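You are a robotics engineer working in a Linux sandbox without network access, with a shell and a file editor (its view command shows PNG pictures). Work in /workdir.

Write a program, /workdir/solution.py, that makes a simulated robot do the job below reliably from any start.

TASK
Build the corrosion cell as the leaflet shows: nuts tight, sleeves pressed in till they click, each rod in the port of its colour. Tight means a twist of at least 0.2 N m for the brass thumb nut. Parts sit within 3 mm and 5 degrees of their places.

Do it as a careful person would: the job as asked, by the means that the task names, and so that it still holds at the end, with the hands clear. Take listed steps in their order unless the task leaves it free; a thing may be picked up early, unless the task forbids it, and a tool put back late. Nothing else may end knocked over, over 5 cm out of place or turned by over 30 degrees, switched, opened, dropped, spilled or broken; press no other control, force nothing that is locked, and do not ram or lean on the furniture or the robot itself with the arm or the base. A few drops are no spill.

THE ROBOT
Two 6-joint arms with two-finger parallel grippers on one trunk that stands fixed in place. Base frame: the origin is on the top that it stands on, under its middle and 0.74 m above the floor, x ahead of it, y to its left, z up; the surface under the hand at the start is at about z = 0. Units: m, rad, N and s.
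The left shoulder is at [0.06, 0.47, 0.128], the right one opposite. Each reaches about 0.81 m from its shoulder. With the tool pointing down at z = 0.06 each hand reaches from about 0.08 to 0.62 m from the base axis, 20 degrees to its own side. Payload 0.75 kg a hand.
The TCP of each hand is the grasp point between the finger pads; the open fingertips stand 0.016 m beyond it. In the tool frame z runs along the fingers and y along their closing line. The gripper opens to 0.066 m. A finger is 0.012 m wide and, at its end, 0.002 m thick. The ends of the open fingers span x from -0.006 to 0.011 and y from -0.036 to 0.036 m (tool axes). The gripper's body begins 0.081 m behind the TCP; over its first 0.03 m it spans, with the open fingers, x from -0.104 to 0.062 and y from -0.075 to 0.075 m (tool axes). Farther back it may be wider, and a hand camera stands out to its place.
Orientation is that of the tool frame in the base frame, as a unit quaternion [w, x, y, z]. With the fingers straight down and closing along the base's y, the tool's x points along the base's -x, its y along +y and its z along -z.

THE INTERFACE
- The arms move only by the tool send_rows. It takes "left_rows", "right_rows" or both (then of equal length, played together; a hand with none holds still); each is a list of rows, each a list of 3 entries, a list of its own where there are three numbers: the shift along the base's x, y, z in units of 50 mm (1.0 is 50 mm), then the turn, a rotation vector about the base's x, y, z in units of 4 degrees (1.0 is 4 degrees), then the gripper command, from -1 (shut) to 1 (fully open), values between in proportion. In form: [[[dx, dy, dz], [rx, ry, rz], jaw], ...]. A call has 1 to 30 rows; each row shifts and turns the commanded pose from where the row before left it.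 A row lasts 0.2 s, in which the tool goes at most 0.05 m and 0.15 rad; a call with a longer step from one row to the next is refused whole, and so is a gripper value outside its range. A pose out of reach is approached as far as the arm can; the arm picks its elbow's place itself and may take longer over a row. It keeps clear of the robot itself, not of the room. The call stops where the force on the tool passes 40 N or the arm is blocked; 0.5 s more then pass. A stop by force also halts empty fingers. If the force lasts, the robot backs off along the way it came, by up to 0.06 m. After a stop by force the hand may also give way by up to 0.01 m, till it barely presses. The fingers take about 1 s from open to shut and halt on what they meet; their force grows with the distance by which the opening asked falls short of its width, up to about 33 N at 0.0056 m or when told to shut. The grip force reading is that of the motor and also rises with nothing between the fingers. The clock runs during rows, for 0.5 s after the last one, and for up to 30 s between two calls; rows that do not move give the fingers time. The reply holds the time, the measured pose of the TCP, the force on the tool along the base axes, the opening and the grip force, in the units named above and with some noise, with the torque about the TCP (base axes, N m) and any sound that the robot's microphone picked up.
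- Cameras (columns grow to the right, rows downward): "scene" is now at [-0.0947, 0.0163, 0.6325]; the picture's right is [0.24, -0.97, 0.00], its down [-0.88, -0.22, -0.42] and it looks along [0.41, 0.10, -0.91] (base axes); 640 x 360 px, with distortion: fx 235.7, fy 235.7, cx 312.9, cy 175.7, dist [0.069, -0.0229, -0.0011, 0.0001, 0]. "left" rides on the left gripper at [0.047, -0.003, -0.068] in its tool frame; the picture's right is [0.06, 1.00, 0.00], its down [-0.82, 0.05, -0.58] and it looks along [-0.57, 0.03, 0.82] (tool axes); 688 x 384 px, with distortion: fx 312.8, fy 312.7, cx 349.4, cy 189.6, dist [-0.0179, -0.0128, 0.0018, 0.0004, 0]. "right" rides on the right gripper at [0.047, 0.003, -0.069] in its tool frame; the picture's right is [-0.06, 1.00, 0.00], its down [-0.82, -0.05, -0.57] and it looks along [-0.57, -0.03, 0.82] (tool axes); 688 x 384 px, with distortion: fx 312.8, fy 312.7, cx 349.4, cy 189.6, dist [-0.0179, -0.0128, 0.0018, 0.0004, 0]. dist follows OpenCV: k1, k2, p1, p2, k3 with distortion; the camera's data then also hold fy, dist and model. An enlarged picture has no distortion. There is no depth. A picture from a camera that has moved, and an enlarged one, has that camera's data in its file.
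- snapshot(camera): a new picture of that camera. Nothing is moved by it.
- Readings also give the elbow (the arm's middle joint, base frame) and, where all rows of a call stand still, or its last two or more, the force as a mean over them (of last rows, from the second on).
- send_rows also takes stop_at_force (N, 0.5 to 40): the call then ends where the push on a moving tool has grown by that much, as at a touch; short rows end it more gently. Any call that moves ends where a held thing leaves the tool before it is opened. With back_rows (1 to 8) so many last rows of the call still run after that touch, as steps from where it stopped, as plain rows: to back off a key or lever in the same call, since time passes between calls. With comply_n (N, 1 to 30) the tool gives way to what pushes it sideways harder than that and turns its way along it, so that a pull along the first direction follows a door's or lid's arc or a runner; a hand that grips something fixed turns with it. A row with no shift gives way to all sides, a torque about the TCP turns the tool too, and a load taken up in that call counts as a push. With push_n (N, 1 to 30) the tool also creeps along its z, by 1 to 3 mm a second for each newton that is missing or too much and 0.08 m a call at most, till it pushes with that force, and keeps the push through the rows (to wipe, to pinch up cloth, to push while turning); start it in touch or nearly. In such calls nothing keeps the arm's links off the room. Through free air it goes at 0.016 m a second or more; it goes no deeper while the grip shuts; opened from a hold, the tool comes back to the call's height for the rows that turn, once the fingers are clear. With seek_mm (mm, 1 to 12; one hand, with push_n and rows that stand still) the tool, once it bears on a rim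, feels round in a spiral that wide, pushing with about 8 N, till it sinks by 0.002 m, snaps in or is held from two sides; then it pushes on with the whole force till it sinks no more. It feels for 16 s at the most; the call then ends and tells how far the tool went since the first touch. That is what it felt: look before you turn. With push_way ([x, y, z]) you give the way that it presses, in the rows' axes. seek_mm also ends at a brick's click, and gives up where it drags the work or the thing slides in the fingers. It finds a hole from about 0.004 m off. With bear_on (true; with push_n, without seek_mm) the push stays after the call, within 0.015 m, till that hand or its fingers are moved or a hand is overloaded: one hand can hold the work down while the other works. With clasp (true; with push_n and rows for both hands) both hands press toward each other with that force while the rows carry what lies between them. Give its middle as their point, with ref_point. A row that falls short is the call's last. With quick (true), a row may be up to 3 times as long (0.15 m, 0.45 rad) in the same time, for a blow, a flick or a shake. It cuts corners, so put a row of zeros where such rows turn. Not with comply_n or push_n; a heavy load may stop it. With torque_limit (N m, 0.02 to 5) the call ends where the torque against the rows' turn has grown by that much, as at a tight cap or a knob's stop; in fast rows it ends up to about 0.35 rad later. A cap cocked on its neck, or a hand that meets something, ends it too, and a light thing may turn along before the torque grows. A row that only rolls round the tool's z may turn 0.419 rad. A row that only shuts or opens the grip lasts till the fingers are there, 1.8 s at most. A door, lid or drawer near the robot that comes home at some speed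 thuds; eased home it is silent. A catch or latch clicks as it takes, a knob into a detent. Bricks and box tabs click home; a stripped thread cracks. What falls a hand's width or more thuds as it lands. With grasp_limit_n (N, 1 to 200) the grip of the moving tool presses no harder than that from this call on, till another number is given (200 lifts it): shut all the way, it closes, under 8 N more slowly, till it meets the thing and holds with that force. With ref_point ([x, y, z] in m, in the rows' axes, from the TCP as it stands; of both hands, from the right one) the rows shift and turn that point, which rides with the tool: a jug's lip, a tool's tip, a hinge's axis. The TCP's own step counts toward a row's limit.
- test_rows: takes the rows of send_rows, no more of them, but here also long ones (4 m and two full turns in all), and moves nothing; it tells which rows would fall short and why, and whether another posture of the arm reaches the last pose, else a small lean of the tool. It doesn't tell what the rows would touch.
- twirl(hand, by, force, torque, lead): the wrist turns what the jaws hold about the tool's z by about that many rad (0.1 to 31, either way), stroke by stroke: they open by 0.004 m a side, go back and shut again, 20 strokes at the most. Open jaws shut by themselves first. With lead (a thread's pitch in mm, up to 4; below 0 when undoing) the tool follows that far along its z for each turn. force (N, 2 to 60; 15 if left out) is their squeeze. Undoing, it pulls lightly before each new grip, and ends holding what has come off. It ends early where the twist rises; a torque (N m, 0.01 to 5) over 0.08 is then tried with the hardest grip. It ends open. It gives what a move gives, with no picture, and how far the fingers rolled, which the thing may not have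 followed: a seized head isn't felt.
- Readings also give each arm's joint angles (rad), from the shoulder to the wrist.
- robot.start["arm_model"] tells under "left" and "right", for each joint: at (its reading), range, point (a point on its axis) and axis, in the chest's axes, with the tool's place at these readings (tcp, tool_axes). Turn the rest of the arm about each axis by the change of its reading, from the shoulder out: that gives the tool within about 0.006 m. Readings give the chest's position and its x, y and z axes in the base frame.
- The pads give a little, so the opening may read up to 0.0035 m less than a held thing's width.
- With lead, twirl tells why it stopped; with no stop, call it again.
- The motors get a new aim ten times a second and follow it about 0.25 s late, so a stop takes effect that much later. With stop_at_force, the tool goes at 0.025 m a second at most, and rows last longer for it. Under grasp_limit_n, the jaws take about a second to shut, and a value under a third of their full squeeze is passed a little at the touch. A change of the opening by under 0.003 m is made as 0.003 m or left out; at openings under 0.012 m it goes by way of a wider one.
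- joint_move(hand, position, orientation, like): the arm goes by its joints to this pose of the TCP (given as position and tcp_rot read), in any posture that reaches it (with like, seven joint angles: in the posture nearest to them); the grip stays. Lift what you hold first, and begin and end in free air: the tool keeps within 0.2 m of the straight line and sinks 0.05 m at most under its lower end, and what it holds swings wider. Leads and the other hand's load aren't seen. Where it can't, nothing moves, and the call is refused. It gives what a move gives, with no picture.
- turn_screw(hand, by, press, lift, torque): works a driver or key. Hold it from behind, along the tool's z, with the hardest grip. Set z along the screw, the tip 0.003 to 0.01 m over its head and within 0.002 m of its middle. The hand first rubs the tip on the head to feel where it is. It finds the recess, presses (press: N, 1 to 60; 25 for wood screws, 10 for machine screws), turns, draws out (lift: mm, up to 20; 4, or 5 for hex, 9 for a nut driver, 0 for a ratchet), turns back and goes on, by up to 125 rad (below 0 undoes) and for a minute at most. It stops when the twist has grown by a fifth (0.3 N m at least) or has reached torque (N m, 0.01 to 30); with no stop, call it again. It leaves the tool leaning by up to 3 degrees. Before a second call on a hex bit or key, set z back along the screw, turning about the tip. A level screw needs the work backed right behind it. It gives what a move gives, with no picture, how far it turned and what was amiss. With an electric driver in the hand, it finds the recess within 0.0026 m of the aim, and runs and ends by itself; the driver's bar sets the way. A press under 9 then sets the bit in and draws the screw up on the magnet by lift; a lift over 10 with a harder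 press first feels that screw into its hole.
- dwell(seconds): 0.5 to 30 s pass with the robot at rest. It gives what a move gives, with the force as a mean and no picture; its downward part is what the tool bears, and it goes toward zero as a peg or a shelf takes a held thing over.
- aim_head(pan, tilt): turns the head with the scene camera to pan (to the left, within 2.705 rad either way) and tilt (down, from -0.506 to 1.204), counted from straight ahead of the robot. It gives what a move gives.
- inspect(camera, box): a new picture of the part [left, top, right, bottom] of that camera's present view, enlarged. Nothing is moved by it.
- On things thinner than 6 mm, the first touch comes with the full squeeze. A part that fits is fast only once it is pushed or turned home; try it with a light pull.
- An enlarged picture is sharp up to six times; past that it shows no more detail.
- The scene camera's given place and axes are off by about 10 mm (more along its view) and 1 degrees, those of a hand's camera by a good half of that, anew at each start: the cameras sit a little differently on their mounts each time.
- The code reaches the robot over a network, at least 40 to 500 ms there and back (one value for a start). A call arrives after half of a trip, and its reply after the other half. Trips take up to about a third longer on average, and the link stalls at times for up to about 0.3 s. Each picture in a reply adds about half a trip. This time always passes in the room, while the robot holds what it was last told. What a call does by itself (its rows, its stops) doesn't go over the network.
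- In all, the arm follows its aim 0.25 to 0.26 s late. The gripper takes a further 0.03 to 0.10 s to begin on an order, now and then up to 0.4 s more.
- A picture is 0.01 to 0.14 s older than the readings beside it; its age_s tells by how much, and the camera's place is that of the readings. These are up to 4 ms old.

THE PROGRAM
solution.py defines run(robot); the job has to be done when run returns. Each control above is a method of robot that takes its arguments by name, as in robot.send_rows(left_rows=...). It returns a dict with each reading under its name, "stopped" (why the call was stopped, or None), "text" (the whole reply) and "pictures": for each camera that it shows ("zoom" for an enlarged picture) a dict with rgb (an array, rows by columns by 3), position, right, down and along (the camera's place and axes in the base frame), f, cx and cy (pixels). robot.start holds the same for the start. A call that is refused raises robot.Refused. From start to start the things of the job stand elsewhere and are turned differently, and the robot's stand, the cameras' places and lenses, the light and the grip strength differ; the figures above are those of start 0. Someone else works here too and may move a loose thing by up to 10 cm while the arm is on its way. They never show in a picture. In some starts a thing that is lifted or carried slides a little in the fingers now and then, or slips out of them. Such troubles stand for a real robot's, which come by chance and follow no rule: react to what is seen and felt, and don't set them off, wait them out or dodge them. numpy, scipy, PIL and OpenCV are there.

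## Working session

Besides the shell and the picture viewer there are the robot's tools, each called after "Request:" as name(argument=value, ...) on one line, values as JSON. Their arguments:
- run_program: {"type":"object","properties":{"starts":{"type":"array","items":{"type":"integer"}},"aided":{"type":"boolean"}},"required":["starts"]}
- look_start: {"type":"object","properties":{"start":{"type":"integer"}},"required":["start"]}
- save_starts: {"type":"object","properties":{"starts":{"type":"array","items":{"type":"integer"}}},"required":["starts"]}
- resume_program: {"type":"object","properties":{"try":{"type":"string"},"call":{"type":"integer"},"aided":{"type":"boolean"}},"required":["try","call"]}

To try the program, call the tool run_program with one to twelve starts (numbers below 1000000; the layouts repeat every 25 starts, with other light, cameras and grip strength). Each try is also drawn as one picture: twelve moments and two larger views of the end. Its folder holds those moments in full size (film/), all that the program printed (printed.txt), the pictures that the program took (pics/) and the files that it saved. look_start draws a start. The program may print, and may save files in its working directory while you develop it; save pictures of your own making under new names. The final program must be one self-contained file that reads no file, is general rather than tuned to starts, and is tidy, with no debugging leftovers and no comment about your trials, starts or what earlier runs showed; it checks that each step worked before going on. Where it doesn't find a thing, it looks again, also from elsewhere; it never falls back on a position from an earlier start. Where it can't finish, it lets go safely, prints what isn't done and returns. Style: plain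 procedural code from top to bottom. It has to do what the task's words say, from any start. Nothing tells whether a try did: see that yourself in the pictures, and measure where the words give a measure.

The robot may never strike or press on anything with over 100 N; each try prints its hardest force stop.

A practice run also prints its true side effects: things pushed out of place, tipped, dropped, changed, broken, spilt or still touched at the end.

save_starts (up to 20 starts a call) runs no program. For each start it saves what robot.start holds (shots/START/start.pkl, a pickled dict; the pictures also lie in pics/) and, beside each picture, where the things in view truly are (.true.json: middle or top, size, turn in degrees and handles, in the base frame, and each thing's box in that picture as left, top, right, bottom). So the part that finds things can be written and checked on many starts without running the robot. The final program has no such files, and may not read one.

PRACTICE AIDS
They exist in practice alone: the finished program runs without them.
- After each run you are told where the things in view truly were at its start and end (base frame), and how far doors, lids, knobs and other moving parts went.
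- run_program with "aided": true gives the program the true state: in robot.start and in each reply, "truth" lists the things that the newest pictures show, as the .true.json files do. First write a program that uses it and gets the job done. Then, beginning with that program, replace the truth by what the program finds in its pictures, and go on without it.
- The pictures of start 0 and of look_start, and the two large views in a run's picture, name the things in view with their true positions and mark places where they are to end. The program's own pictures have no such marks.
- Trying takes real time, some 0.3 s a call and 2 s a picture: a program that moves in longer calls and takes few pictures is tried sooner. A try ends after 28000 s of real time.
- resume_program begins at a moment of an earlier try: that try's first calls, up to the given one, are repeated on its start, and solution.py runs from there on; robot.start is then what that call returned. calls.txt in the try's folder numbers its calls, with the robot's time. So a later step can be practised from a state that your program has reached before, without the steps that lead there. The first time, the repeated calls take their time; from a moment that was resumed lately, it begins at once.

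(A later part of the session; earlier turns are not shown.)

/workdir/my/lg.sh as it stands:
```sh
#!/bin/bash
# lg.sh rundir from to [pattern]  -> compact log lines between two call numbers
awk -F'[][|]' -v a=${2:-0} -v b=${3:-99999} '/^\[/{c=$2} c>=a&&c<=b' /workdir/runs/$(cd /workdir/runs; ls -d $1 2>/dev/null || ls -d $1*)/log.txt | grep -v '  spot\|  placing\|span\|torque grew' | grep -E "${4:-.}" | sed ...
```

Request:
run_program(starts=[6,8,10,12,14,15,17,26,32,36,38,44], aided=true)

```text
start 6: the program ran to its end; ended at 1984 s after 967 calls; force stops 1, the hardest at 47 N; side effects: none; picture: runs/033_start6/film.png
truly, at the start (base frame, m): cell stand middle [0.307, -0.006, 0.06], turned -97.0 degrees; glass jar middle [0.142, 0.143, 0.041], turned -95.0 degrees; orange rim gasket middle [0.362, 0.163, 0.006], turned -81.0 degrees; white cell lid middle [0.271, 0.365, 0.014], turned -132.0 degrees; green specimen rod middle [0.38, -0.273, 0.077], turned -90.0 degrees; purple gas tube middle [0.38, -0.365, 0.068], turned -90.0 degrees; red graphite rod middle [0.38, -0.135, 0.068], turned -90.0 degrees; red graphite rod middle [0.38, -0.319, 0.068], turned -90.0 degrees; blue reference electrode middle [0.38, -0.227, 0.068], turned -90.0 degrees; yellow temperature probe middle [0.38, -0.181, 0.068], turned -90.0 degrees; brass thumb nut middle [0.362, -0.488, 0.008], turned -20.0 degrees; brass thumb nut middle [0.314, -0.423, 0.008], turned -35.0 degrees; brass thumb nut middle [0.266, -0.151, 0.008], turned 106.0 degrees; black port sleeve middle [0.217, -0.134, 0.012], turned -89.0 degrees; black port sleeve middle [0.18, -0.093, 0.012], turned 58.0 degrees; black port sleeve middle [0.143, -0.173, 0.012], turned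 13.0 degrees
truly, at the end (base frame, m): cell stand middle [0.308, -0.008, 0.06], turned -98.0 degrees; glass jar middle [0.308, -0.007, 0.05], turned -54.0 degrees; white cell lid middle [0.308, -0.008, 0.108], turned -98.0 degrees; green specimen rod middle [0.308, -0.007, 0.101], turned -140.0 degrees; purple gas tube middle [0.341, -0.012, 0.092], turned -106.0 degrees; red graphite rod middle [0.322, 0.022, 0.092], turned -117.0 degrees; red graphite rod middle [0.314, -0.04, 0.092], turned -101.0 degrees; blue reference electrode middle [0.284, 0.016, 0.092], turned -125.0 degrees; yellow temperature probe middle [0.279, -0.023, 0.092], turned -145.0 degrees; brass thumb nut middle [0.264, -0.055, 0.111], turned -14.0 degrees; brass thumb nut middle [0.278, 0.05, 0.111], turned -28.0 degrees; brass thumb nut middle [0.372, -0.016, 0.111], turned 23.0 degrees; black port sleeve middle [0.341, -0.012, 0.107], turned -175.0 degrees; black port sleeve middle [0.322, 0.022, 0.107], turned 71.0 degrees; black port sleeve middle [0.314, -0.04, 0.107], turned 0.0 degrees; black port sleeve middle [0.279, -0.023, 0.107], turned 107.0 degrees
Trouble: the left arm was stopped on its way: stopped in row 3 (left hand): the force on the tool passed its limit at 47 N (the readings are from after the stop); the commanded pose is now the measured one
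Trouble: the sleeve is not where it was
Trouble: the green rod sticks above its seat
The cell is built.
calls 967 clock 1984 real 3301

start 8: the program ran to its end; ended at 654 s after 355 calls; force stops 0; side effects: none; picture: runs/033_start8/film.png
truly, at the start (base frame, m): cell stand middle [0.279, 0.002, 0.06], turned -5.0 degrees; glass jar middle [0.284, 0.18, 0.041], turned -65.0 degrees; orange rim gasket middle [0.432, 0.207, 0.006], turned -86.0 degrees; white cell lid middle [0.326, 0.382, 0.014], turned 175.0 degrees; green specimen rod middle [0.394, -0.308, 0.077], turned -93.0 degrees; purple gas tube middle [0.389, -0.4, 0.068], turned -93.0 degrees; red graphite rod middle [0.401, -0.17, 0.068], turned -93.0 degrees; red graphite rod middle [0.391, -0.354, 0.068], turned -93.0 degrees; blue reference electrode middle [0.396, -0.262, 0.068], turned -93.0 degrees; yellow temperature probe middle [0.399, -0.216, 0.068], turned -93.0 degrees; brass thumb nut middle [0.358, -0.504, 0.008], turned -88.0 degrees; brass thumb nut middle [0.281, -0.306, 0.008], turned 49.0 degrees; brass thumb nut middle [0.293, -0.167, 0.008], turned -159.0 degrees; black port sleeve middle [0.251, -0.375, 0.012], turned -37.0 degrees; black port sleeve middle [0.467, -0.324, 0.012], turned 2.0 degrees; black port sleeve middle [0.405, 0.023, 0.012], turned 118.0 degrees
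truly, at the end (base frame, m): cell stand middle [0.279, 0.002, 0.06], turned -5.0 degrees; glass jar middle [0.278, 0.002, 0.05], turned -128.0 degrees; orange rim gasket middle [0.278, 0.002, 0.089], turned -134.0 degrees; white cell lid middle [0.278, 0.002, 0.108], turned -5.0 degrees; green specimen rod middle [0.394, -0.308, 0.077], turned -93.0 degrees; purple gas tube middle [0.389, -0.4, 0.068], turned -93.0 degrees; red graphite rod middle [0.401, -0.17, 0.068], turned -93.0 degrees; red graphite rod middle [0.391, -0.354, 0.068], turned -93.0 degrees; blue reference electrode middle [0.396, -0.262, 0.068], turned -93.0 degrees; yellow temperature probe middle [0.399, -0.216, 0.068], turned -93.0 degrees; brass thumb nut middle [0.329, -0.038, 0.121], turned -20.0 degrees; brass thumb nut middle [0.222, -0.03, 0.119], turned 90.0 degrees; brass thumb nut middle [0.284, 0.067, 0.119], turned 178.0 degrees; black port sleeve middle [0.251, -0.375, 0.012], turned -37.0 degrees; black port sleeve middle [0.467, -0.324, 0.012], turned 2.0 degrees; black port sleeve middle [0.405, 0.023, 0.012], turned 118.0 degrees
Trouble: the nut does not sit in its place
Trouble: the nut is not where it was
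Trouble: the nut is not where it was
Trouble: the nut is not where it was
Trouble: the nut is not where it was
Trouble: the nut is not where it was
Trouble: the nut is not where it was
Stopped: a step failed 7 times
Not done: nut not fast, nut not fast, nut not in place, sleeve not in place, sleeve not in place, sleeve not in place, sleeve not in place, sleeve not in place, sleeve not in place, green rod not in place, red rod not in place, red rod not in place, yellow rod not in place, blue rod not in place, purple rod not in place
calls 355 clock 654 real 908

start 10: the program ran to its end; ended at 812 s after 316 calls; force stops 0; side effects: none; picture: runs/033_start10/film.png
truly, at the start (base frame, m): cell stand middle [0.165, -0.029, 0.06], turned 168.0 degrees; glass jar middle [0.198, 0.162, 0.041], turned -71.0 degrees; orange rim gasket middle [0.359, 0.186, 0.006], turned -109.0 degrees; white cell lid middle [0.255, 0.371, 0.014], turned 97.0 degrees; green specimen rod middle [0.348, -0.269, 0.077], turned -97.0 degrees; purple gas tube middle [0.336, -0.36, 0.068], turned -97.0 degrees; red graphite rod middle [0.365, -0.132, 0.068], turned -97.0 degrees; red graphite rod middle [0.342, -0.315, 0.068], turned -97.0 degrees; blue reference electrode middle [0.354, -0.223, 0.068], turned -97.0 degrees; yellow temperature probe middle [0.359, -0.178, 0.068], turned -97.0 degrees; brass thumb nut middle [0.461, -0.288, 0.008], turned -121.0 degrees; brass thumb nut middle [0.535, -0.268, 0.008], turned 122.0 degrees; brass thumb nut middle [0.259, -0.167, 0.008], turned 108.0 degrees; black port sleeve middle [0.256, -0.421, 0.012], turned 96.0 degrees; black port sleeve middle [0.171, -0.213, 0.012], turned 94.0 degrees; black port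 sleeve middle [0.325, 0.031, 0.012], turned -135.0 degrees
truly, at the end (base frame, m): cell stand middle [0.165, -0.029, 0.06], turned 168.0 degrees; glass jar middle [0.166, -0.03, 0.05], turned -17.0 degrees; white cell lid middle [0.165, -0.03, 0.108], turned 168.0 degrees; green specimen rod middle [0.348, -0.269, 0.077], turned -97.0 degrees; purple gas tube middle [0.336, -0.36, 0.068], turned -97.0 degrees; red graphite rod middle [0.365, -0.132, 0.068], turned -97.0 degrees; red graphite rod middle [0.342, -0.315, 0.068], turned -97.0 degrees; blue reference electrode middle [0.354, -0.223, 0.068], turned -97.0 degrees; yellow temperature probe middle [0.359, -0.178, 0.068], turned -97.0 degrees; brass thumb nut middle [0.151, -0.093, 0.119], turned -64.0 degrees; brass thumb nut middle [0.225, -0.004, 0.119], turned -162.0 degrees; black port sleeve middle [0.256, -0.421, 0.012], turned 96.0 degrees; black port sleeve middle [0.171, -0.213, 0.012], turned 94.0 degrees; black port sleeve middle [0.325, 0.031, 0.012], turned -135.0 degrees; black port sleeve middle [0.317, 0.087, 0.012], turned -105.0 degrees; black port sleeve middle [0.112, -0.32, 0.012], turned 13.0 degrees
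Trouble: the right arm was stopped on its way: stopped in row 8 (right hand): the held thing left the tool; the commanded pose is now the measured one
Trouble: the nut is not where it was
Trouble: no hand can bring the nut to its place
Trouble: no hand can bring the nut to its place
Trouble: no hand can bring the nut to its place
Trouble: no hand can bring the nut to its place
Trouble: no hand can bring the nut to its place
Trouble: no hand can bring the nut to its place
Trouble: no hand can bring the nut to its place
Stopped: a step failed 7 times
Not done: nut not in place, nut not fast, nut not fast, sleeve not in place, sleeve not in place, sleeve not in place, sleeve not in place, sleeve not in place, sleeve not in place, green rod not in place, red rod not in place, red rod not in place, yellow rod not in place, blue rod not in place, purple rod not in place
calls 316 clock 812 real 1616

start 12: the program ran to its end; ended at 1765 s after 965 calls; force stops 1, the hardest at 50 N; side effects: none; picture: runs/033_start12/film.png
truly, at the start (base frame, m): cell stand middle [0.33, -0.05, 0.06], turned -90.0 degrees; glass jar middle [0.213, 0.117, 0.041], turned -96.0 degrees; orange rim gasket middle [0.406, 0.12, 0.006], turned -66.0 degrees; white cell lid middle [0.312, 0.323, 0.014], turned 29.0 degrees; green specimen rod middle [0.411, -0.336, 0.077], turned -88.0 degrees; purple gas tube middle [0.414, -0.428, 0.068], turned -88.0 degrees; red graphite rod middle [0.407, -0.198, 0.068], turned -88.0 degrees; red graphite rod middle [0.413, -0.382, 0.068], turned -88.0 degrees; blue reference electrode middle [0.41, -0.29, 0.068], turned -88.0 degrees; yellow temperature probe middle [0.409, -0.244, 0.068], turned -88.0 degrees; brass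 thumb nut middle [0.327, -0.422, 0.008], turned -8.0 degrees; brass thumb nut middle [0.479, -0.281, 0.008], turned -179.0 degrees; brass thumb nut middle [0.441, -0.076, 0.008], turned -104.0 degrees; black port sleeve middle [0.209, -0.465, 0.012], turned 168.0 degrees; black port sleeve middle [0.202, -0.012, 0.012], turned 102.0 degrees; black port sleeve middle [0.097, -0.225, 0.012], turned -125.0 degrees
truly, at the end (base frame, m): cell stand middle [0.33, -0.051, 0.06], turned -91.0 degrees; glass jar middle [0.331, -0.05, 0.05], turned -52.0 degrees; orange rim gasket middle [0.332, -0.05, 0.088], turned -49.0 degrees; white cell lid middle [0.331, -0.05, 0.108], turned -91.0 degrees; green specimen rod middle [0.331, -0.05, 0.101], turned -110.0 degrees; purple gas tube middle [0.364, -0.051, 0.092], turned -91.0 degrees; red graphite rod middle [0.342, -0.019, 0.092], turned -109.0 degrees; red graphite rod middle [0.341, -0.082, 0.092], turned 75.0 degrees; blue reference electrode middle [0.304, -0.03, 0.092], turned -119.0 degrees; yellow temperature probe middle [0.304, -0.069, 0.092], turned -144.0 degrees; brass thumb nut middle [0.294, 0.003, 0.111], turned -100.0 degrees; brass thumb nut middle [0.292, -0.103, 0.111], turned -139.0 degrees; brass thumb nut middle [0.395, -0.051, 0.111], turned 109.0 degrees; black port sleeve middle [0.331, -0.05, 0.125], turned -132.0 degrees; black port sleeve middle [0.304, -0.069, 0.107], turned 31.0 degrees; black port sleeve middle [0.34, -0.082, 0.107], turned -127.0 degrees
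Trouble: the left arm was stopped on its way: stopped in row 5 (left hand): the held thing left the tool; the commanded pose is now the measured one
Trouble: the lid sticks above its seat
Trouble: the right arm was stopped on its way: stopped in row 6 (right hand): the held thing left the tool; the commanded pose is now the measured one
Trouble: the right arm was stopped on its way: stopped in row 3 (right hand): the force on the tool passed its limit at 50 N (the readings are from after the stop); the commanded pose is now the measured one
The cell is built.
calls 965 clock 1765 real 2865

start 14: the program ran to its end; ended at 1689 s after 885 calls; force stops 0; side effects: none; picture: runs/033_start14/film.png
truly, at the start (base frame, m): cell stand middle [0.386, -0.057, 0.06], turned -3.0 degrees; glass jar middle [0.304, 0.111, 0.041], turned -88.0 degrees; orange rim gasket middle [0.203, -0.014, 0.006], turned 89.0 degrees; white cell lid middle [0.199, 0.282, 0.014], turned -65.0 degrees; green specimen rod middle [0.428, -0.34, 0.077], turned -91.0 degrees; purple gas tube middle [0.427, -0.432, 0.068], turned -91.0 degrees; red graphite rod middle [0.429, -0.202, 0.068], turned -91.0 degrees; red graphite rod middle [0.427, -0.386, 0.068], turned -91.0 degrees; blue reference electrode middle [0.428, -0.294, 0.068], turned -91.0 degrees; yellow temperature probe middle [0.429, -0.248, 0.068], turned -91.0 degrees; brass thumb nut middle [0.545, -0.396, 0.008], turned -123.0 degrees; brass thumb nut middle [0.321, -0.262, 0.008], turned 116.0 degrees; brass thumb nut middle [0.33, -0.469, 0.008], turned 35.0 degrees; black port sleeve middle [0.137, -0.37, 0.012], turned -110.0 degrees; black port sleeve middle [0.55, -0.311, 0.012], turned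 63.0 degrees; black port sleeve middle [0.432, -0.517, 0.012], turned 101.0 degrees
truly, at the end (base frame, m): cell stand middle [0.387, -0.057, 0.06], turned -3.0 degrees; glass jar middle [0.387, -0.058, 0.05], turned -160.0 degrees; orange rim gasket middle [0.388, -0.058, 0.088], turned 87.0 degrees; white cell lid middle [0.387, -0.058, 0.108], turned -3.0 degrees; green specimen rod middle [0.387, -0.058, 0.101], turned -119.0 degrees; purple gas tube middle [0.389, -0.025, 0.092], turned -14.0 degrees; red graphite rod middle [0.356, -0.046, 0.092], turned -174.0 degrees; red graphite rod middle [0.419, -0.049, 0.092], turned 6.0 degrees; blue reference electrode middle [0.367, -0.083, 0.092], turned -59.0 degrees; yellow temperature probe middle [0.405, -0.086, 0.092], turned -84.0 degrees; brass thumb nut middle [0.439, -0.097, 0.111], turned -155.0 degrees; brass thumb nut middle [0.39, 0.007, 0.111], turned -174.0 degrees; brass thumb nut middle [0.332, -0.092, 0.111], turned 89.0 degrees; black port sleeve middle [0.389, -0.025, 0.107], turned 118.0 degrees; black port sleeve middle [0.387, -0.058, 0.125], turned 171.0 degrees; black port sleeve middle [0.357, -0.046, 0.107], turned -32.0 degrees
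Trouble: the fingers lost a nut
Trouble: the right hand does not get to its place
The cell is built.
calls 885 clock 1689 real 2736

start 15: the program ran to its end; ended at 1810 s after 905 calls; force stops 1, the hardest at 50 N; side effects: none; picture: runs/033_start15/film.png
truly, at the start (base frame, m): cell stand middle [0.33, -0.05, 0.06], turned -90.0 degrees; glass jar middle [0.123, -0.102, 0.041], turned 75.0 degrees; orange rim gasket middle [0.343, 0.138, 0.006], turned -153.0 degrees; white cell lid middle [0.386, 0.414, 0.014], turned 152.0 degrees; green specimen rod middle [0.43, -0.323, 0.077], turned -90.0 degrees; purple gas tube middle [0.43, -0.415, 0.068], turned -90.0 degrees; red graphite rod middle [0.43, -0.185, 0.068], turned -90.0 degrees; red graphite rod middle [0.43, -0.369, 0.068], turned -90.0 degrees; blue reference electrode middle [0.43, -0.277, 0.068], turned -90.0 degrees; yellow temperature probe middle [0.43, -0.231, 0.068], turned -90.0 degrees; brass thumb nut middle [0.23, -0.417, 0.008], turned -2.0 degrees; brass thumb nut middle [0.443, -0.098, 0.008], turned 106.0 degrees; brass thumb nut middle [0.287, -0.177, 0.008], turned 54.0 degrees; black port sleeve middle [0.187, 0.051, 0.012], turned -78.0 degrees; black port sleeve middle [0.334, -0.248, 0.012], turned -8.0 degrees; black port sleeve middle [0.238, -0.183, 0.012], turned -142.0 degrees
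truly, at the end (base frame, m): cell stand middle [0.331, -0.05, 0.06], turned -90.0 degrees; glass jar middle [0.331, -0.05, 0.05], turned 30.0 degrees; orange rim gasket middle [0.332, -0.05, 0.088], turned -99.0 degrees; white cell lid middle [0.331, -0.05, 0.108], turned -90.0 degrees; green specimen rod middle [0.331, -0.049, 0.101], turned -116.0 degrees; purple gas tube middle [0.364, -0.05, 0.092], turned -90.0 degrees; red graphite rod middle [0.341, -0.019, 0.092], turned -111.0 degrees; red graphite rod middle [0.341, -0.081, 0.092], turned 74.0 degrees; blue reference electrode middle [0.304, -0.03, 0.092], turned -130.0 degrees; yellow temperature probe middle [0.304, -0.069, 0.092], turned -150.0 degrees; brass thumb nut middle [0.294, 0.003, 0.111], turned 4.0 degrees; brass thumb nut middle [0.293, -0.103, 0.111], turned -21.0 degrees; brass thumb nut middle [0.396, -0.051, 0.111], turned -62.0 degrees; black port sleeve middle [0.364, -0.05, 0.107], turned -133.0 degrees; black port sleeve middle [0.304, -0.03, 0.107], turned -67.0 degrees; black port sleeve middle [0.304, -0.069, 0.107], turned -92.0 degrees
Trouble: the right arm was stopped on its way: stopped in row 3 (right hand): the force on the tool passed its limit at 50 N (the readings are from after the stop); the commanded pose is now the measured one
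The cell is built.
calls 905 clock 1810 real 2897

start 17: the program ran to its end; ended at 1607 s after 930 calls; force stops 0; side effects: none; picture: runs/033_start17/film.png
truly, at the start (base frame, m): cell stand middle [0.173, -0.002, 0.06], turned 74.0 degrees; glass jar middle [0.17, 0.181, 0.041], turned -76.0 degrees; orange rim gasket middle [0.329, 0.195, 0.006], turned -87.0 degrees; white cell lid middle [0.262, 0.371, 0.014], turned 69.0 degrees; green specimen rod middle [0.384, -0.3, 0.077], turned -93.0 degrees; purple gas tube middle [0.379, -0.392, 0.068], turned -93.0 degrees; red graphite rod middle [0.392, -0.162, 0.068], turned -93.0 degrees; red graphite rod middle [0.382, -0.346, 0.068], turned -93.0 degrees; blue reference electrode middle [0.387, -0.254, 0.068], turned -93.0 degrees; yellow temperature probe middle [0.389, -0.208, 0.068], turned -93.0 degrees; brass thumb nut middle [0.3, -0.18, 0.008], turned 155.0 degrees; brass thumb nut middle [0.308, -0.473, 0.008], turned -113.0 degrees; brass thumb nut middle [0.322, -0.321, 0.008], turned -89.0 degrees; black port sleeve middle [0.206, -0.232, 0.012], turned -75.0 degrees; black port sleeve middle [0.355, 0.005, 0.012], turned 11.0 degrees; black port sleeve middle [0.317, -0.084, 0.012], turned -123.0 degrees
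truly, at the end (base frame, m): cell stand middle [0.175, -0.002, 0.06], turned 73.0 degrees; glass jar middle [0.175, -0.003, 0.05], turned -3.0 degrees; orange rim gasket middle [0.176, -0.003, 0.088], turned -174.0 degrees; white cell lid middle [0.175, -0.002, 0.108], turned 73.0 degrees; green specimen rod middle [0.175, -0.002, 0.101], turned -91.0 degrees; purple gas tube middle [0.143, 0.008, 0.092], turned -120.0 degrees; red graphite rod middle [0.156, -0.029, 0.092], turned -101.0 degrees; red graphite rod middle [0.174, 0.031, 0.092], turned 74.0 degrees; blue reference electrode middle [0.195, -0.028, 0.092], turned 4.0 degrees; yellow temperature probe middle [0.206, 0.009, 0.092], turned -6.0 degrees; brass thumb nut middle [0.113, 0.017, 0.111], turned 53.0 degrees; brass thumb nut middle [0.226, 0.038, 0.111], turned -4.0 degrees; brass thumb nut middle [0.195, -0.064, 0.111], turned 103.0 degrees; black port sleeve middle [0.206, 0.009, 0.107], turned -83.0 degrees; black port sleeve middle [0.174, 0.031, 0.107], turned 28.0 degrees; black port sleeve middle [0.195, -0.028, 0.107], turned -28.0 degrees
Trouble: the lid sticks above its seat
The cell is built.
calls 930 clock 1607 real 2703

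start 26: the program ran to its end; ended at 1549 s after 853 calls; force stops 0; side effects: none; picture: runs/033_start26/film.png
truly, at the start (base frame, m): cell stand middle [0.174, -0.001, 0.06], turned -103.0 degrees; glass jar middle [0.088, 0.167, 0.041], turned -83.0 degrees; orange rim gasket middle [0.25, 0.19, 0.006], turned -68.0 degrees; white cell lid middle [0.233, 0.389, 0.014], turned 152.0 degrees; green specimen rod middle [0.293, -0.315, 0.077], turned -86.0 degrees; purple gas tube middle [0.299, -0.407, 0.068], turned -86.0 degrees; red graphite rod middle [0.284, -0.177, 0.068], turned -86.0 degrees; red graphite rod middle [0.296, -0.361, 0.068], turned -86.0 degrees; blue reference electrode middle [0.29, -0.269, 0.068], turned -86.0 degrees; yellow temperature probe middle [0.287, -0.223, 0.068], turned -86.0 degrees; brass thumb nut middle [0.062, -0.158, 0.008], turned -109.0 degrees; brass thumb nut middle [0.224, -0.471, 0.008], turned -143.0 degrees; brass thumb nut middle [0.128, -0.179, 0.008], turned 120.0 degrees; black port sleeve middle [0.109, -0.322, 0.012], turned 56.0 degrees; black port sleeve middle [0.316, -0.041, 0.012], turned -126.0 degrees; black port sleeve middle [0.152, -0.13, 0.012], turned -1.0 degrees
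truly, at the end (base frame, m): cell stand middle [0.174, -0.001, 0.06], turned -103.0 degrees; glass jar middle [0.175, -0.001, 0.05], turned -42.0 degrees; orange rim gasket middle [0.175, -0.002, 0.088], turned -132.0 degrees; white cell lid middle [0.174, 0.0, 0.108], turned -103.0 degrees; green specimen rod middle [0.174, 0.0, 0.101], turned -90.0 degrees; purple gas tube middle [0.206, -0.008, 0.092], turned 61.0 degrees; red graphite rod middle [0.191, 0.028, 0.092], turned -120.0 degrees; red graphite rod middle [0.177, -0.033, 0.092], turned 60.0 degrees; blue reference electrode middle [0.153, 0.025, 0.092], turned 15.0 degrees; yellow temperature probe middle [0.144, -0.013, 0.092], turned -164.0 degrees; brass thumb nut middle [0.15, 0.06, 0.111], turned 108.0 degrees; brass thumb nut middle [0.126, -0.044, 0.111], turned -72.0 degrees; brass thumb nut middle [0.237, -0.015, 0.111], turned -15.0 degrees; black port sleeve middle [0.177, -0.033, 0.107], turned 57.0 degrees; black port sleeve middle [0.191, 0.028, 0.107], turned -2.0 degrees; black port sleeve middle [0.206, -0.008, 0.107], turned -59.0 degrees
The cell is built.
calls 853 clock 1549 real 2563

start 32: the program ran to its end; ended at 970 s after 460 calls; force stops 0; side effects: none; picture: runs/033_start32/film.png
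truly, at the start (base frame, m): cell stand middle [0.33, 0.0, 0.06], turned -90.0 degrees; glass jar middle [0.205, 0.16, 0.041], turned -85.0 degrees; orange rim gasket middle [0.424, 0.176, 0.006], turned -84.0 degrees; white cell lid middle [0.336, 0.39, 0.014], turned 139.0 degrees; green specimen rod middle [0.45, -0.31, 0.077], turned -90.0 degrees; purple gas tube middle [0.451, -0.402, 0.068], turned -90.0 degrees; red graphite rod middle [0.449, -0.172, 0.068], turned -90.0 degrees; red graphite rod middle [0.451, -0.356, 0.068], turned -90.0 degrees; blue reference electrode middle [0.45, -0.264, 0.068], turned -90.0 degrees; yellow temperature probe middle [0.45, -0.218, 0.068], turned -90.0 degrees; brass thumb nut middle [0.563, -0.232, 0.008], turned 84.0 degrees; brass thumb nut middle [0.514, -0.326, 0.008], turned -59.0 degrees; brass thumb nut middle [0.247, -0.443, 0.008], turned 116.0 degrees; black port sleeve middle [0.32, -0.131, 0.012], turned -115.0 degrees; black port sleeve middle [0.257, -0.222, 0.012], turned -22.0 degrees; black port sleeve middle [0.389, -0.269, 0.012], turned -109.0 degrees
truly, at the end (base frame, m): cell stand middle [0.33, 0.0, 0.06], turned -90.0 degrees; glass jar middle [0.205, 0.16, 0.041], turned -85.0 degrees; orange rim gasket middle [0.424, 0.176, 0.006], turned -84.0 degrees; white cell lid middle [0.336, 0.39, 0.014], turned 139.0 degrees; green specimen rod middle [0.45, -0.31, 0.077], turned -90.0 degrees; purple gas tube middle [0.451, -0.402, 0.068], turned -90.0 degrees; red graphite rod middle [0.449, -0.172, 0.068], turned -90.0 degrees; red graphite rod middle [0.451, -0.356, 0.068], turned -90.0 degrees; blue reference electrode middle [0.45, -0.264, 0.068], turned -90.0 degrees; yellow temperature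 probe middle [0.45, -0.218, 0.068], turned -90.0 degrees; brass thumb nut middle [0.563, -0.232, 0.008], turned 84.0 degrees; brass thumb nut middle [0.514, -0.326, 0.008], turned -59.0 degrees; brass thumb nut middle [0.247, -0.443, 0.008], turned 116.0 degrees; black port sleeve middle [0.32, -0.131, 0.012], turned -115.0 degrees; black port sleeve middle [0.257, -0.222, 0.012], turned -22.0 degrees; black port sleeve middle [0.389, -0.269, 0.012], turned -109.0 degrees
Trouble: the lid is not where it was
Trouble: the lid is not where it was
Trouble: the lid is not where it was
Trouble: the lid is not where it was
Trouble: the lid is not where it was
Stopped: a step failed 5 times
Not done: jar not in place, gasket not in place, lid not in place, nut not in place, nut not in place, nut not in place, sleeve not in place, sleeve not in place, sleeve not in place, sleeve not in place, sleeve not in place, sleeve not in place, green rod not in place, red rod not in place, red rod not in place, yellow rod not in place, blue rod not in place, purple rod not in place
calls 460 clock 964 real 1079

start 36: the program ran to its end; ended at 525 s after 260 calls; force stops 0; side effects: none; picture: runs/033_start36/film.png
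truly, at the start (base frame, m): cell stand middle [0.252, -0.006, 0.06], turned -93.0 degrees; glass jar middle [0.172, 0.195, 0.041], turned -63.0 degrees; orange rim gasket middle [0.359, 0.194, 0.006], turned -93.0 degrees; white cell lid middle [0.36, 0.36, 0.014], turned 80.0 degrees; green specimen rod middle [0.393, -0.292, 0.077], turned -87.0 degrees; purple gas tube middle [0.397, -0.384, 0.068], turned -87.0 degrees; red graphite rod middle [0.386, -0.154, 0.068], turned -87.0 degrees; red graphite rod middle [0.395, -0.338, 0.068], turned -87.0 degrees; blue reference electrode middle [0.391, -0.246, 0.068], turned -87.0 degrees; yellow temperature probe middle [0.388, -0.2, 0.068], turned -87.0 degrees; brass thumb nut middle [0.369, -0.47, 0.008], turned 104.0 degrees; brass thumb nut middle [0.234, -0.202, 0.008], turned -105.0 degrees; brass thumb nut middle [0.125, -0.032, 0.008], turned -28.0 degrees; black port sleeve middle [0.265, -0.141, 0.012], turned 36.0 degrees; black port sleeve middle [0.395, 0.016, 0.012], turned -8.0 degrees; black port sleeve middle [0.393, -0.102, 0.012], turned -71.0 degrees
truly, at the end (base frame, m): cell stand middle [0.252, -0.006, 0.06], turned -93.0 degrees; glass jar middle [0.172, 0.195, 0.041], turned -63.0 degrees; orange rim gasket middle [0.359, 0.194, 0.006], turned -93.0 degrees; white cell lid middle [0.36, 0.36, 0.014], turned 80.0 degrees; green specimen rod middle [0.393, -0.292, 0.077], turned -87.0 degrees; purple gas tube middle [0.397, -0.384, 0.068], turned -87.0 degrees; red graphite rod middle [0.386, -0.154, 0.068], turned -87.0 degrees; red graphite rod middle [0.395, -0.338, 0.068], turned -87.0 degrees; blue reference electrode middle [0.391, -0.246, 0.068], turned -87.0 degrees; yellow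 temperature probe middle [0.388, -0.2, 0.068], turned -87.0 degrees; brass thumb nut middle [0.369, -0.47, 0.008], turned 104.0 degrees; brass thumb nut middle [0.234, -0.202, 0.008], turned -105.0 degrees; brass thumb nut middle [0.125, -0.032, 0.008], turned -28.0 degrees; black port sleeve middle [0.265, -0.141, 0.012], turned 36.0 degrees; black port sleeve middle [0.395, 0.016, 0.012], turned -8.0 degrees; black port sleeve middle [0.393, -0.102, 0.012], turned -71.0 degrees
Trouble: the left arm's views do not agree
Trouble: the left arm's views do not agree
Trouble: the left arm's views do not agree
Trouble: the left arm's views do not agree
Trouble: the left arm's views do not agree
Stopped: a step failed 5 times
Not done: jar not in place, gasket not in place, lid not in place, nut not in place, nut not in place, nut not in place, sleeve not in place, sleeve not in place, sleeve not in place, sleeve not in place, sleeve not in place, sleeve not in place, green rod not in place, red rod not in place, red rod not in place, yellow rod not in place, blue rod not in place, purple rod not in place
calls 260 clock 525 real 690

start 38: the program ran to its end; ended at 1491 s after 858 calls; force stops 0; side effects: none; picture: runs/033_start38/film.png
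truly, at the start (base frame, m): cell stand middle [0.33, 0.0, 0.06], turned -90.0 degrees; glass jar middle [0.15, 0.142, 0.041], turned -61.0 degrees; orange rim gasket middle [0.391, 0.158, 0.006], turned -80.0 degrees; white cell lid middle [0.369, 0.351, 0.014], turned -45.0 degrees; green specimen rod middle [0.413, -0.28, 0.077], turned -82.0 degrees; purple gas tube middle [0.426, -0.371, 0.068], turned -82.0 degrees; red graphite rod middle [0.393, -0.143, 0.068], turned -82.0 degrees; red graphite rod middle [0.419, -0.325, 0.068], turned -82.0 degrees; blue reference electrode middle [0.406, -0.234, 0.068], turned -82.0 degrees; yellow temperature probe middle [0.4, -0.189, 0.068], turned -82.0 degrees; brass thumb nut middle [0.453, 0.028, 0.008], turned -74.0 degrees; brass thumb nut middle [0.568, -0.234, 0.008], turned -37.0 degrees; brass thumb nut middle [0.305, -0.174, 0.008], turned 173.0 degrees; black port sleeve middle [0.155, -0.004, 0.012], turned 126.0 degrees; black port sleeve middle [0.276, -0.385, 0.012], turned 156.0 degrees; black port sleeve middle [0.276, -0.29, 0.012], turned 116.0 degrees
truly, at the end (base frame, m): cell stand middle [0.331, 0.0, 0.06], turned -90.0 degrees; glass jar middle [0.331, 0.0, 0.05], turned -6.0 degrees; white cell lid middle [0.331, 0.0, 0.108], turned -90.0 degrees; green specimen rod middle [0.331, 0.0, 0.101], turned -113.0 degrees; purple gas tube middle [0.364, 0.0, 0.092], turned -78.0 degrees; red graphite rod middle [0.342, 0.031, 0.092], turned 57.0 degrees; red graphite rod middle [0.341, -0.031, 0.092], turned 67.0 degrees; blue reference electrode middle [0.305, 0.019, 0.092], turned -103.0 degrees; yellow temperature probe middle [0.304, -0.019, 0.092], turned -149.0 degrees; brass thumb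 nut middle [0.293, 0.053, 0.111], turned 174.0 degrees; brass thumb nut middle [0.293, -0.053, 0.111], turned -3.0 degrees; brass thumb nut middle [0.396, 0.0, 0.111], turned 156.0 degrees; black port sleeve middle [0.304, 0.02, 0.107], turned 155.0 degrees; black port sleeve middle [0.304, -0.019, 0.107], turned -161.0 degrees; black port sleeve middle [0.331, 0.0, 0.125], turned 136.0 degrees; black port sleeve middle [0.364, 0.0, 0.107], turned 175.0 degrees
The cell is built.
calls 858 clock 1490 real 2496

start 44: the program ran to its end; ended at 1573 s after 840 calls; force stops 0; side effects: none; picture: runs/033_start44/film.png
truly, at the start (base frame, m): cell stand middle [0.298, 0.0, 0.06], turned -91.0 degrees; glass jar middle [0.11, 0.171, 0.041], turned -2.0 degrees; orange rim gasket middle [0.37, 0.168, 0.006], turned -95.0 degrees; white cell lid middle [0.255, 0.347, 0.014], turned -168.0 degrees; green specimen rod middle [0.365, -0.283, 0.077], turned -91.0 degrees; purple gas tube middle [0.364, -0.375, 0.068], turned -91.0 degrees; red graphite rod middle [0.367, -0.145, 0.068], turned -91.0 degrees; red graphite rod middle [0.365, -0.329, 0.068], turned -91.0 degrees; blue reference electrode middle [0.366, -0.237, 0.068], turned -91.0 degrees; yellow temperature probe middle [0.367, -0.191, 0.068], turned -91.0 degrees; brass thumb nut middle [0.177, -0.122, 0.008], turned -66.0 degrees; brass thumb nut middle [0.183, -0.344, 0.008], turned 8.0 degrees; brass thumb nut middle [0.182, -0.071, 0.008], turned 17.0 degrees; black port sleeve middle [0.221, 0.111, 0.012], turned 126.0 degrees; black port sleeve middle [0.439, -0.347, 0.012], turned 154.0 degrees; black port sleeve middle [0.132, -0.061, 0.012], turned -13.0 degrees
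truly, at the end (base frame, m): cell stand middle [0.299, 0.0, 0.06], turned -91.0 degrees; glass jar middle [0.298, 0.0, 0.05], turned 32.0 degrees; white cell lid middle [0.298, 0.0, 0.108], turned -92.0 degrees; green specimen rod middle [0.298, 0.0, 0.101], turned -108.0 degrees; purple gas tube middle [0.331, 0.0, 0.092], turned -102.0 degrees; red graphite rod middle [0.309, 0.032, 0.092], turned -112.0 degrees; red graphite rod middle [0.308, -0.031, 0.092], turned -98.0 degrees; blue reference electrode middle [0.272, 0.02, 0.092], turned -122.0 degrees; yellow temperature probe middle [0.272, -0.018, 0.092], turned -152.0 degrees; brass thumb nut middle [0.364, -0.002, 0.111], turned 90.0 degrees; brass thumb nut middle [0.26, -0.052, 0.111], turned 20.0 degrees; brass thumb nut middle [0.263, 0.054, 0.111], turned 113.0 degrees; black port sleeve middle [0.272, 0.02, 0.107], turned -60.0 degrees; black port sleeve middle [0.298, 0.0, 0.125], turned 52.0 degrees; black port sleeve middle [0.309, 0.031, 0.107], turned -25.0 degrees; black port sleeve middle [0.331, -0.001, 0.107], turned 97.0 degrees
The cell is built.
calls 840 clock 1573 real 2525
```

```bash
cd /workdir; W=230 my/lg.sh 033_start32 0 190 | head -60; W=230 my/lg.sh 033_start36 0 110 'sight|calibr|TROUBLE'
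```

```text
0 STEP clear_the_view [] 
8 STEP calibrate_all [] 
18 scene view #1
18 rods [0.87 0.87 0.87 0.86 0.89 0.84]
18 searching ['gasket', 'lid'] [ 0.52 -0.23 0. ]
20 search view #2
20 searching ['gasket', 'lid'] [ 0.54 -0.41 0. ]
22 search view #3
22 searching ['gasket', 'lid'] [ 0.43 -0.02 0. ]
24 search view #4
24 searching ['lid'] [ 0.37 -0.14 0. ]
26 search view #5
26 searching ['lid'] [ 0.18 -0.45 0. ]
28 search view #6
28 searching ['lid'] [ 0.36 -0.45 0. ]
30 search view #7
30 searching ['lid'] [ 0.54 -0.45 0. ]
32 search view #8
32 searching ['lid'] [ 0.18 -0.18 0. ]
34 search view #9
34 searching ['lid'] [ 0.36 -0.18 0. ]
36 search view #10
36 searching ['lid'] [ 0.54 -0.18 0. ]
38 search view #11
38 searching ['lid'] [0.18 0.15 0. ]
41 search view #12
41 searching ['lid'] [0.36 0.15 0. ]
43 search view #13
43 searching ['lid'] [0.54 0.15 0. ]
45 search view #14
45 searching ['lid'] [0.18 0.42 0. ]
47 search view #15
55 sight right #16 (352.6 14.4 -0.5 | -5.2 -0.4 124.1) 0.83 T 330 0 z 0..120 -90.0
58 sight right #17 (307.3 12.6 0.7 | 0.2 -0.2 0.4) 0.92 T 330 0 z 0..120 -90.0
61 sight right #18 (308.0 7.9 -0.7 | -0.1 0.4 1.3) 0.94 T 330 0 z 0..120 -90.0
64 sight right #19 (311.1 10.7 0.6 | -0.3 0.3 0.4) 0.96 T 330 0 z 0..120 -90.0
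67 sight right #20 (310.1 11.1 -0.3 | -0.1 0.1 0.6) 0.96 T 330 0 z 0..120 -90.0
67 calibrated right [0.49 0.33 1.05 0.38 0.27] offsets [ 0. 0.65 -11.26 73.58 54.19 -5.13] base (0.0 0 0.0 | 0 0.0 0.0)
75 sight left #21 (332.3 386.7 -0.1 | 1.1 1.3 -131.1) 1.00 T 336 390 z 0..28 139.0
78 sight left #22 (337.9 397.5 0.5 | 0.5 -0.4 -131.4) 1.00 T 336 390 z 0..28 139.0
81 sight left #23 (340.4 394.6 0.2 | 0 0 -131.0) 0.99 T 336 390 z 0..28 139.0
84 sight left #24 (339.9 394.8 -0.2 | 0 0.1 -131.0) 1.00 T 336 390 z 0..28 139.0
87 sight left #25 (339.7 394.8 -0.1 | 0.1 0.1 -131.0) 1.00 T 336 390 z 0..28 139.0
90 sight left #26 (337.6 4.4 0 | -0.1 -0.1 0.3) 0.93 T 330 0 z 0..120 -90.0
93 sight left #27 (337.4 4.0 -0.2 | -0.1 -0.1 0.2) 0.96 T 330 0 z 0..120 -90.0
93 calibrated left [0.08 0.12 0.26 0.2 0.1 0.22 0.14] offsets [ 0. -0.05 4.57 26.71 -23.89 -5.51] base (-27.1 4.8 0 | 0 0.0 0.5)
104 scene view #28
104 TROUBLE the lid is not where it was File "solution.py", line 1624, in calibrate_scene_camera
104 STEP calibrate_all [] 
114 scene view #29
114 searching ['lid'] [ 0.52 -0.23 0. ]
116 search view #30
116 searching ['lid'] [ 0.54 -0.41 0. ]
118 search view #31
118 searching ['lid'] [0.42 0.01 0. ]
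121 search view #32
121 searching ['lid'] [ 0.36 -0.11 0. ]
124 search view #33
124 searching ['lid'] [ 0.18 -0.45 0. ]
126 search view #34
8 STEP calibrate_all [] 
25 sight right #2 (261.4 -5.2 2.0 | -1.7 0.1 -3.3) 0.95 T 252 -6 z 0..120 -93.0
28 sight right #3 (244.0 -5.9 -0.3 | 0.4 0.3 -3.0) 0.95 T 252 -6 z 0..120 -93.0
31 sight right #4 (246.0 -4.5 -0.5 | 0 0.2 -2.6) 0.92 T 252 -6 z 0..120 -93.0
34 sight right #5 (245.7 -3.9 0 | 0.1 0.2 -2.8) 0.95 T 252 -6 z 0..120 -93.0
37 sight right #6 (246.0 -3.2 0.6 | 0 0 -2.7) 0.99 T 252 -6 z 0..120 -93.0
37 calibrated right [0.31 0.26 0.2 0.13 0.45] offsets [ 0. -1.01 3.39 32.5 0.34 -3.08] base (0.0 0 0.0 | 0 0.0 0.0)
45 sight left #7 (343.6 349.4 -2.6 | 4.3 4.1 174.7) 1.00 T 360 360 z 0..28 80.0
48 sight left #8 (369.3 376.8 0.5 | 0.3 -0.5 173.3) 1.00 T 360 360 z 0..28 80.0
51 sight left #9 (371.6 373.1 -0.7 | 0.2 0.1 172.5) 0.99 T 360 360 z 0..28 80.0
54 sight left #10 (372.5 372.4 0 | 0 0.2 172.0) 1.00 T 360 360 z 0..28 80.0
57 sight left #11 (373.1 372.9 0 | 0 0.1 172.0) 1.00 T 360 360 z 0..28 80.0
60 sight left #12 (277.6 3.4 -0.5 | -0.2 0 -1.7) 0.94 T 252 -6 z 0..120 -93.0
63 sight left #13 (277.5 3.2 -0.1 | -0.2 0 -2.0) 0.94 T 252 -6 z 0..120 -93.0
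63 calibrated left [0.27 0.16 0.18 0.2 0.17 0.16 0.3 ] offsets [ 0. 0.99 -1.42 93.43 -50.39 25.72] base (-30.6 -2.9 0 | 0 0.0 -0.7)
63 TROUBLE the left arm's views do not agree File "solution.py", line 1611, in calibrate
66 STEP calibrate_all [] 
74 sight right #14 (246.9 -1.0 0.9 | -0.1 -0.4 122.2) 0.92 T 252 -6 z 0..120 -93.0
77 sight right #15 (244.1 -5.4 -0.1 | 0.4 0.3 -3.0) 0.95 T 252 -6 z 0..120 -93.0
80 sight right #16 (246.1 -3.7 0.1 | 0 0.2 -2.6) 0.91 T 252 -6 z 0..120 -93.0
83 sight right #17 (245.9 -4.3 -0.2 | 0.1 0.2 -2.9) 0.96 T 252 -6 z 0..120 -93.0
86 sight right #18 (245.9 -3.6 0.4 | 0 0.0 -2.6) 0.98 T 252 -6 z 0..120 -93.0
86 calibrated right [0.2 0.14 0.21 0.22 0.3 ] offsets [ 0. -2.17 4.26 32.66 0.95 -4.86] base (0.0 0 0.0 | 0 0.0 0.0)
94 sight left #19 (374.2 371.8 0.5 | -0.3 0.3 171.9) 1.00 T 360 360 z 0..28 80.0
97 sight left #20 (368.9 376.4 0.6 | 0.3 -0.4 173.5) 0.99 T 360 360 z 0..28 80.0
100 sight left #21 (371.8 373.0 -0.5 | 0.1 0.2 172.7) 0.99 T 360 360 z 0..28 80.0
103 sight left #22 (372.8 372.7 -0.1 | -0.1 0.2 172.2) 1.00 T 360 360 z 0..28 80.0
106 sight left #23 (372.9 372.9 0 | 0.1 0.1 172.1) 1.00 T 360 360 z 0..28 80.0
109 sight left #24 (277.5 3.6 -0.3 | -0.2 -0.1 -1.7) 0.94 T 252 -6 z 0..120 -93.0
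```

```bash
cd /workdir; grep -h "spot lid\|spot gasket\|placing" runs/033_start32/log.txt | head -8 | cut -c1-150; python3 -c "
import cv2
im=cv2.imread('runs/033_start32/dbg/001_scene.jpg'); print(im.shape); cv2.imwrite('my/a.png',cv2.resize(im,None,fx=0.55,fy=0.55,interpolation=cv2.INTER_AREA))"
```

```text
[18|15|34]   placing [500.  -2.] 2.0 0.62
[18|15|40]   spot lid [314. 356.] (310.9 354.0 -1.6 | tilt -1.3 0.1 yaw -120.6) 0.43
[18|15|50]   spot gasket [404. 154.] (406.5 152.8 -4.1 | tilt 2.3 0.8 yaw -0.0) 0.66
[18|15|77]   placing [ 438. -292.] 4.0 1.75
[24|48|112]   spot lid [598. 630.] (609.1 650.5 0.1 | tilt -0.2 0.0 yaw 0.0) 0.22
[24|48|112]   spot gasket [436. 174.] (434.5 174.5 -0.1 | tilt -0.8 0.2 yaw 0.0) 0.81
[45|101|169]   spot lid [584. 174.] (582.6 148.6 0.4 | tilt -0.0 -0.0 yaw -123.0) 0.53
[45|101|170]   spot lid [574. 278.] (580.5 267.9 1.1 | tilt 0.1 0.1 yaw -0.5) 0.05
(949, 2147, 3)
```

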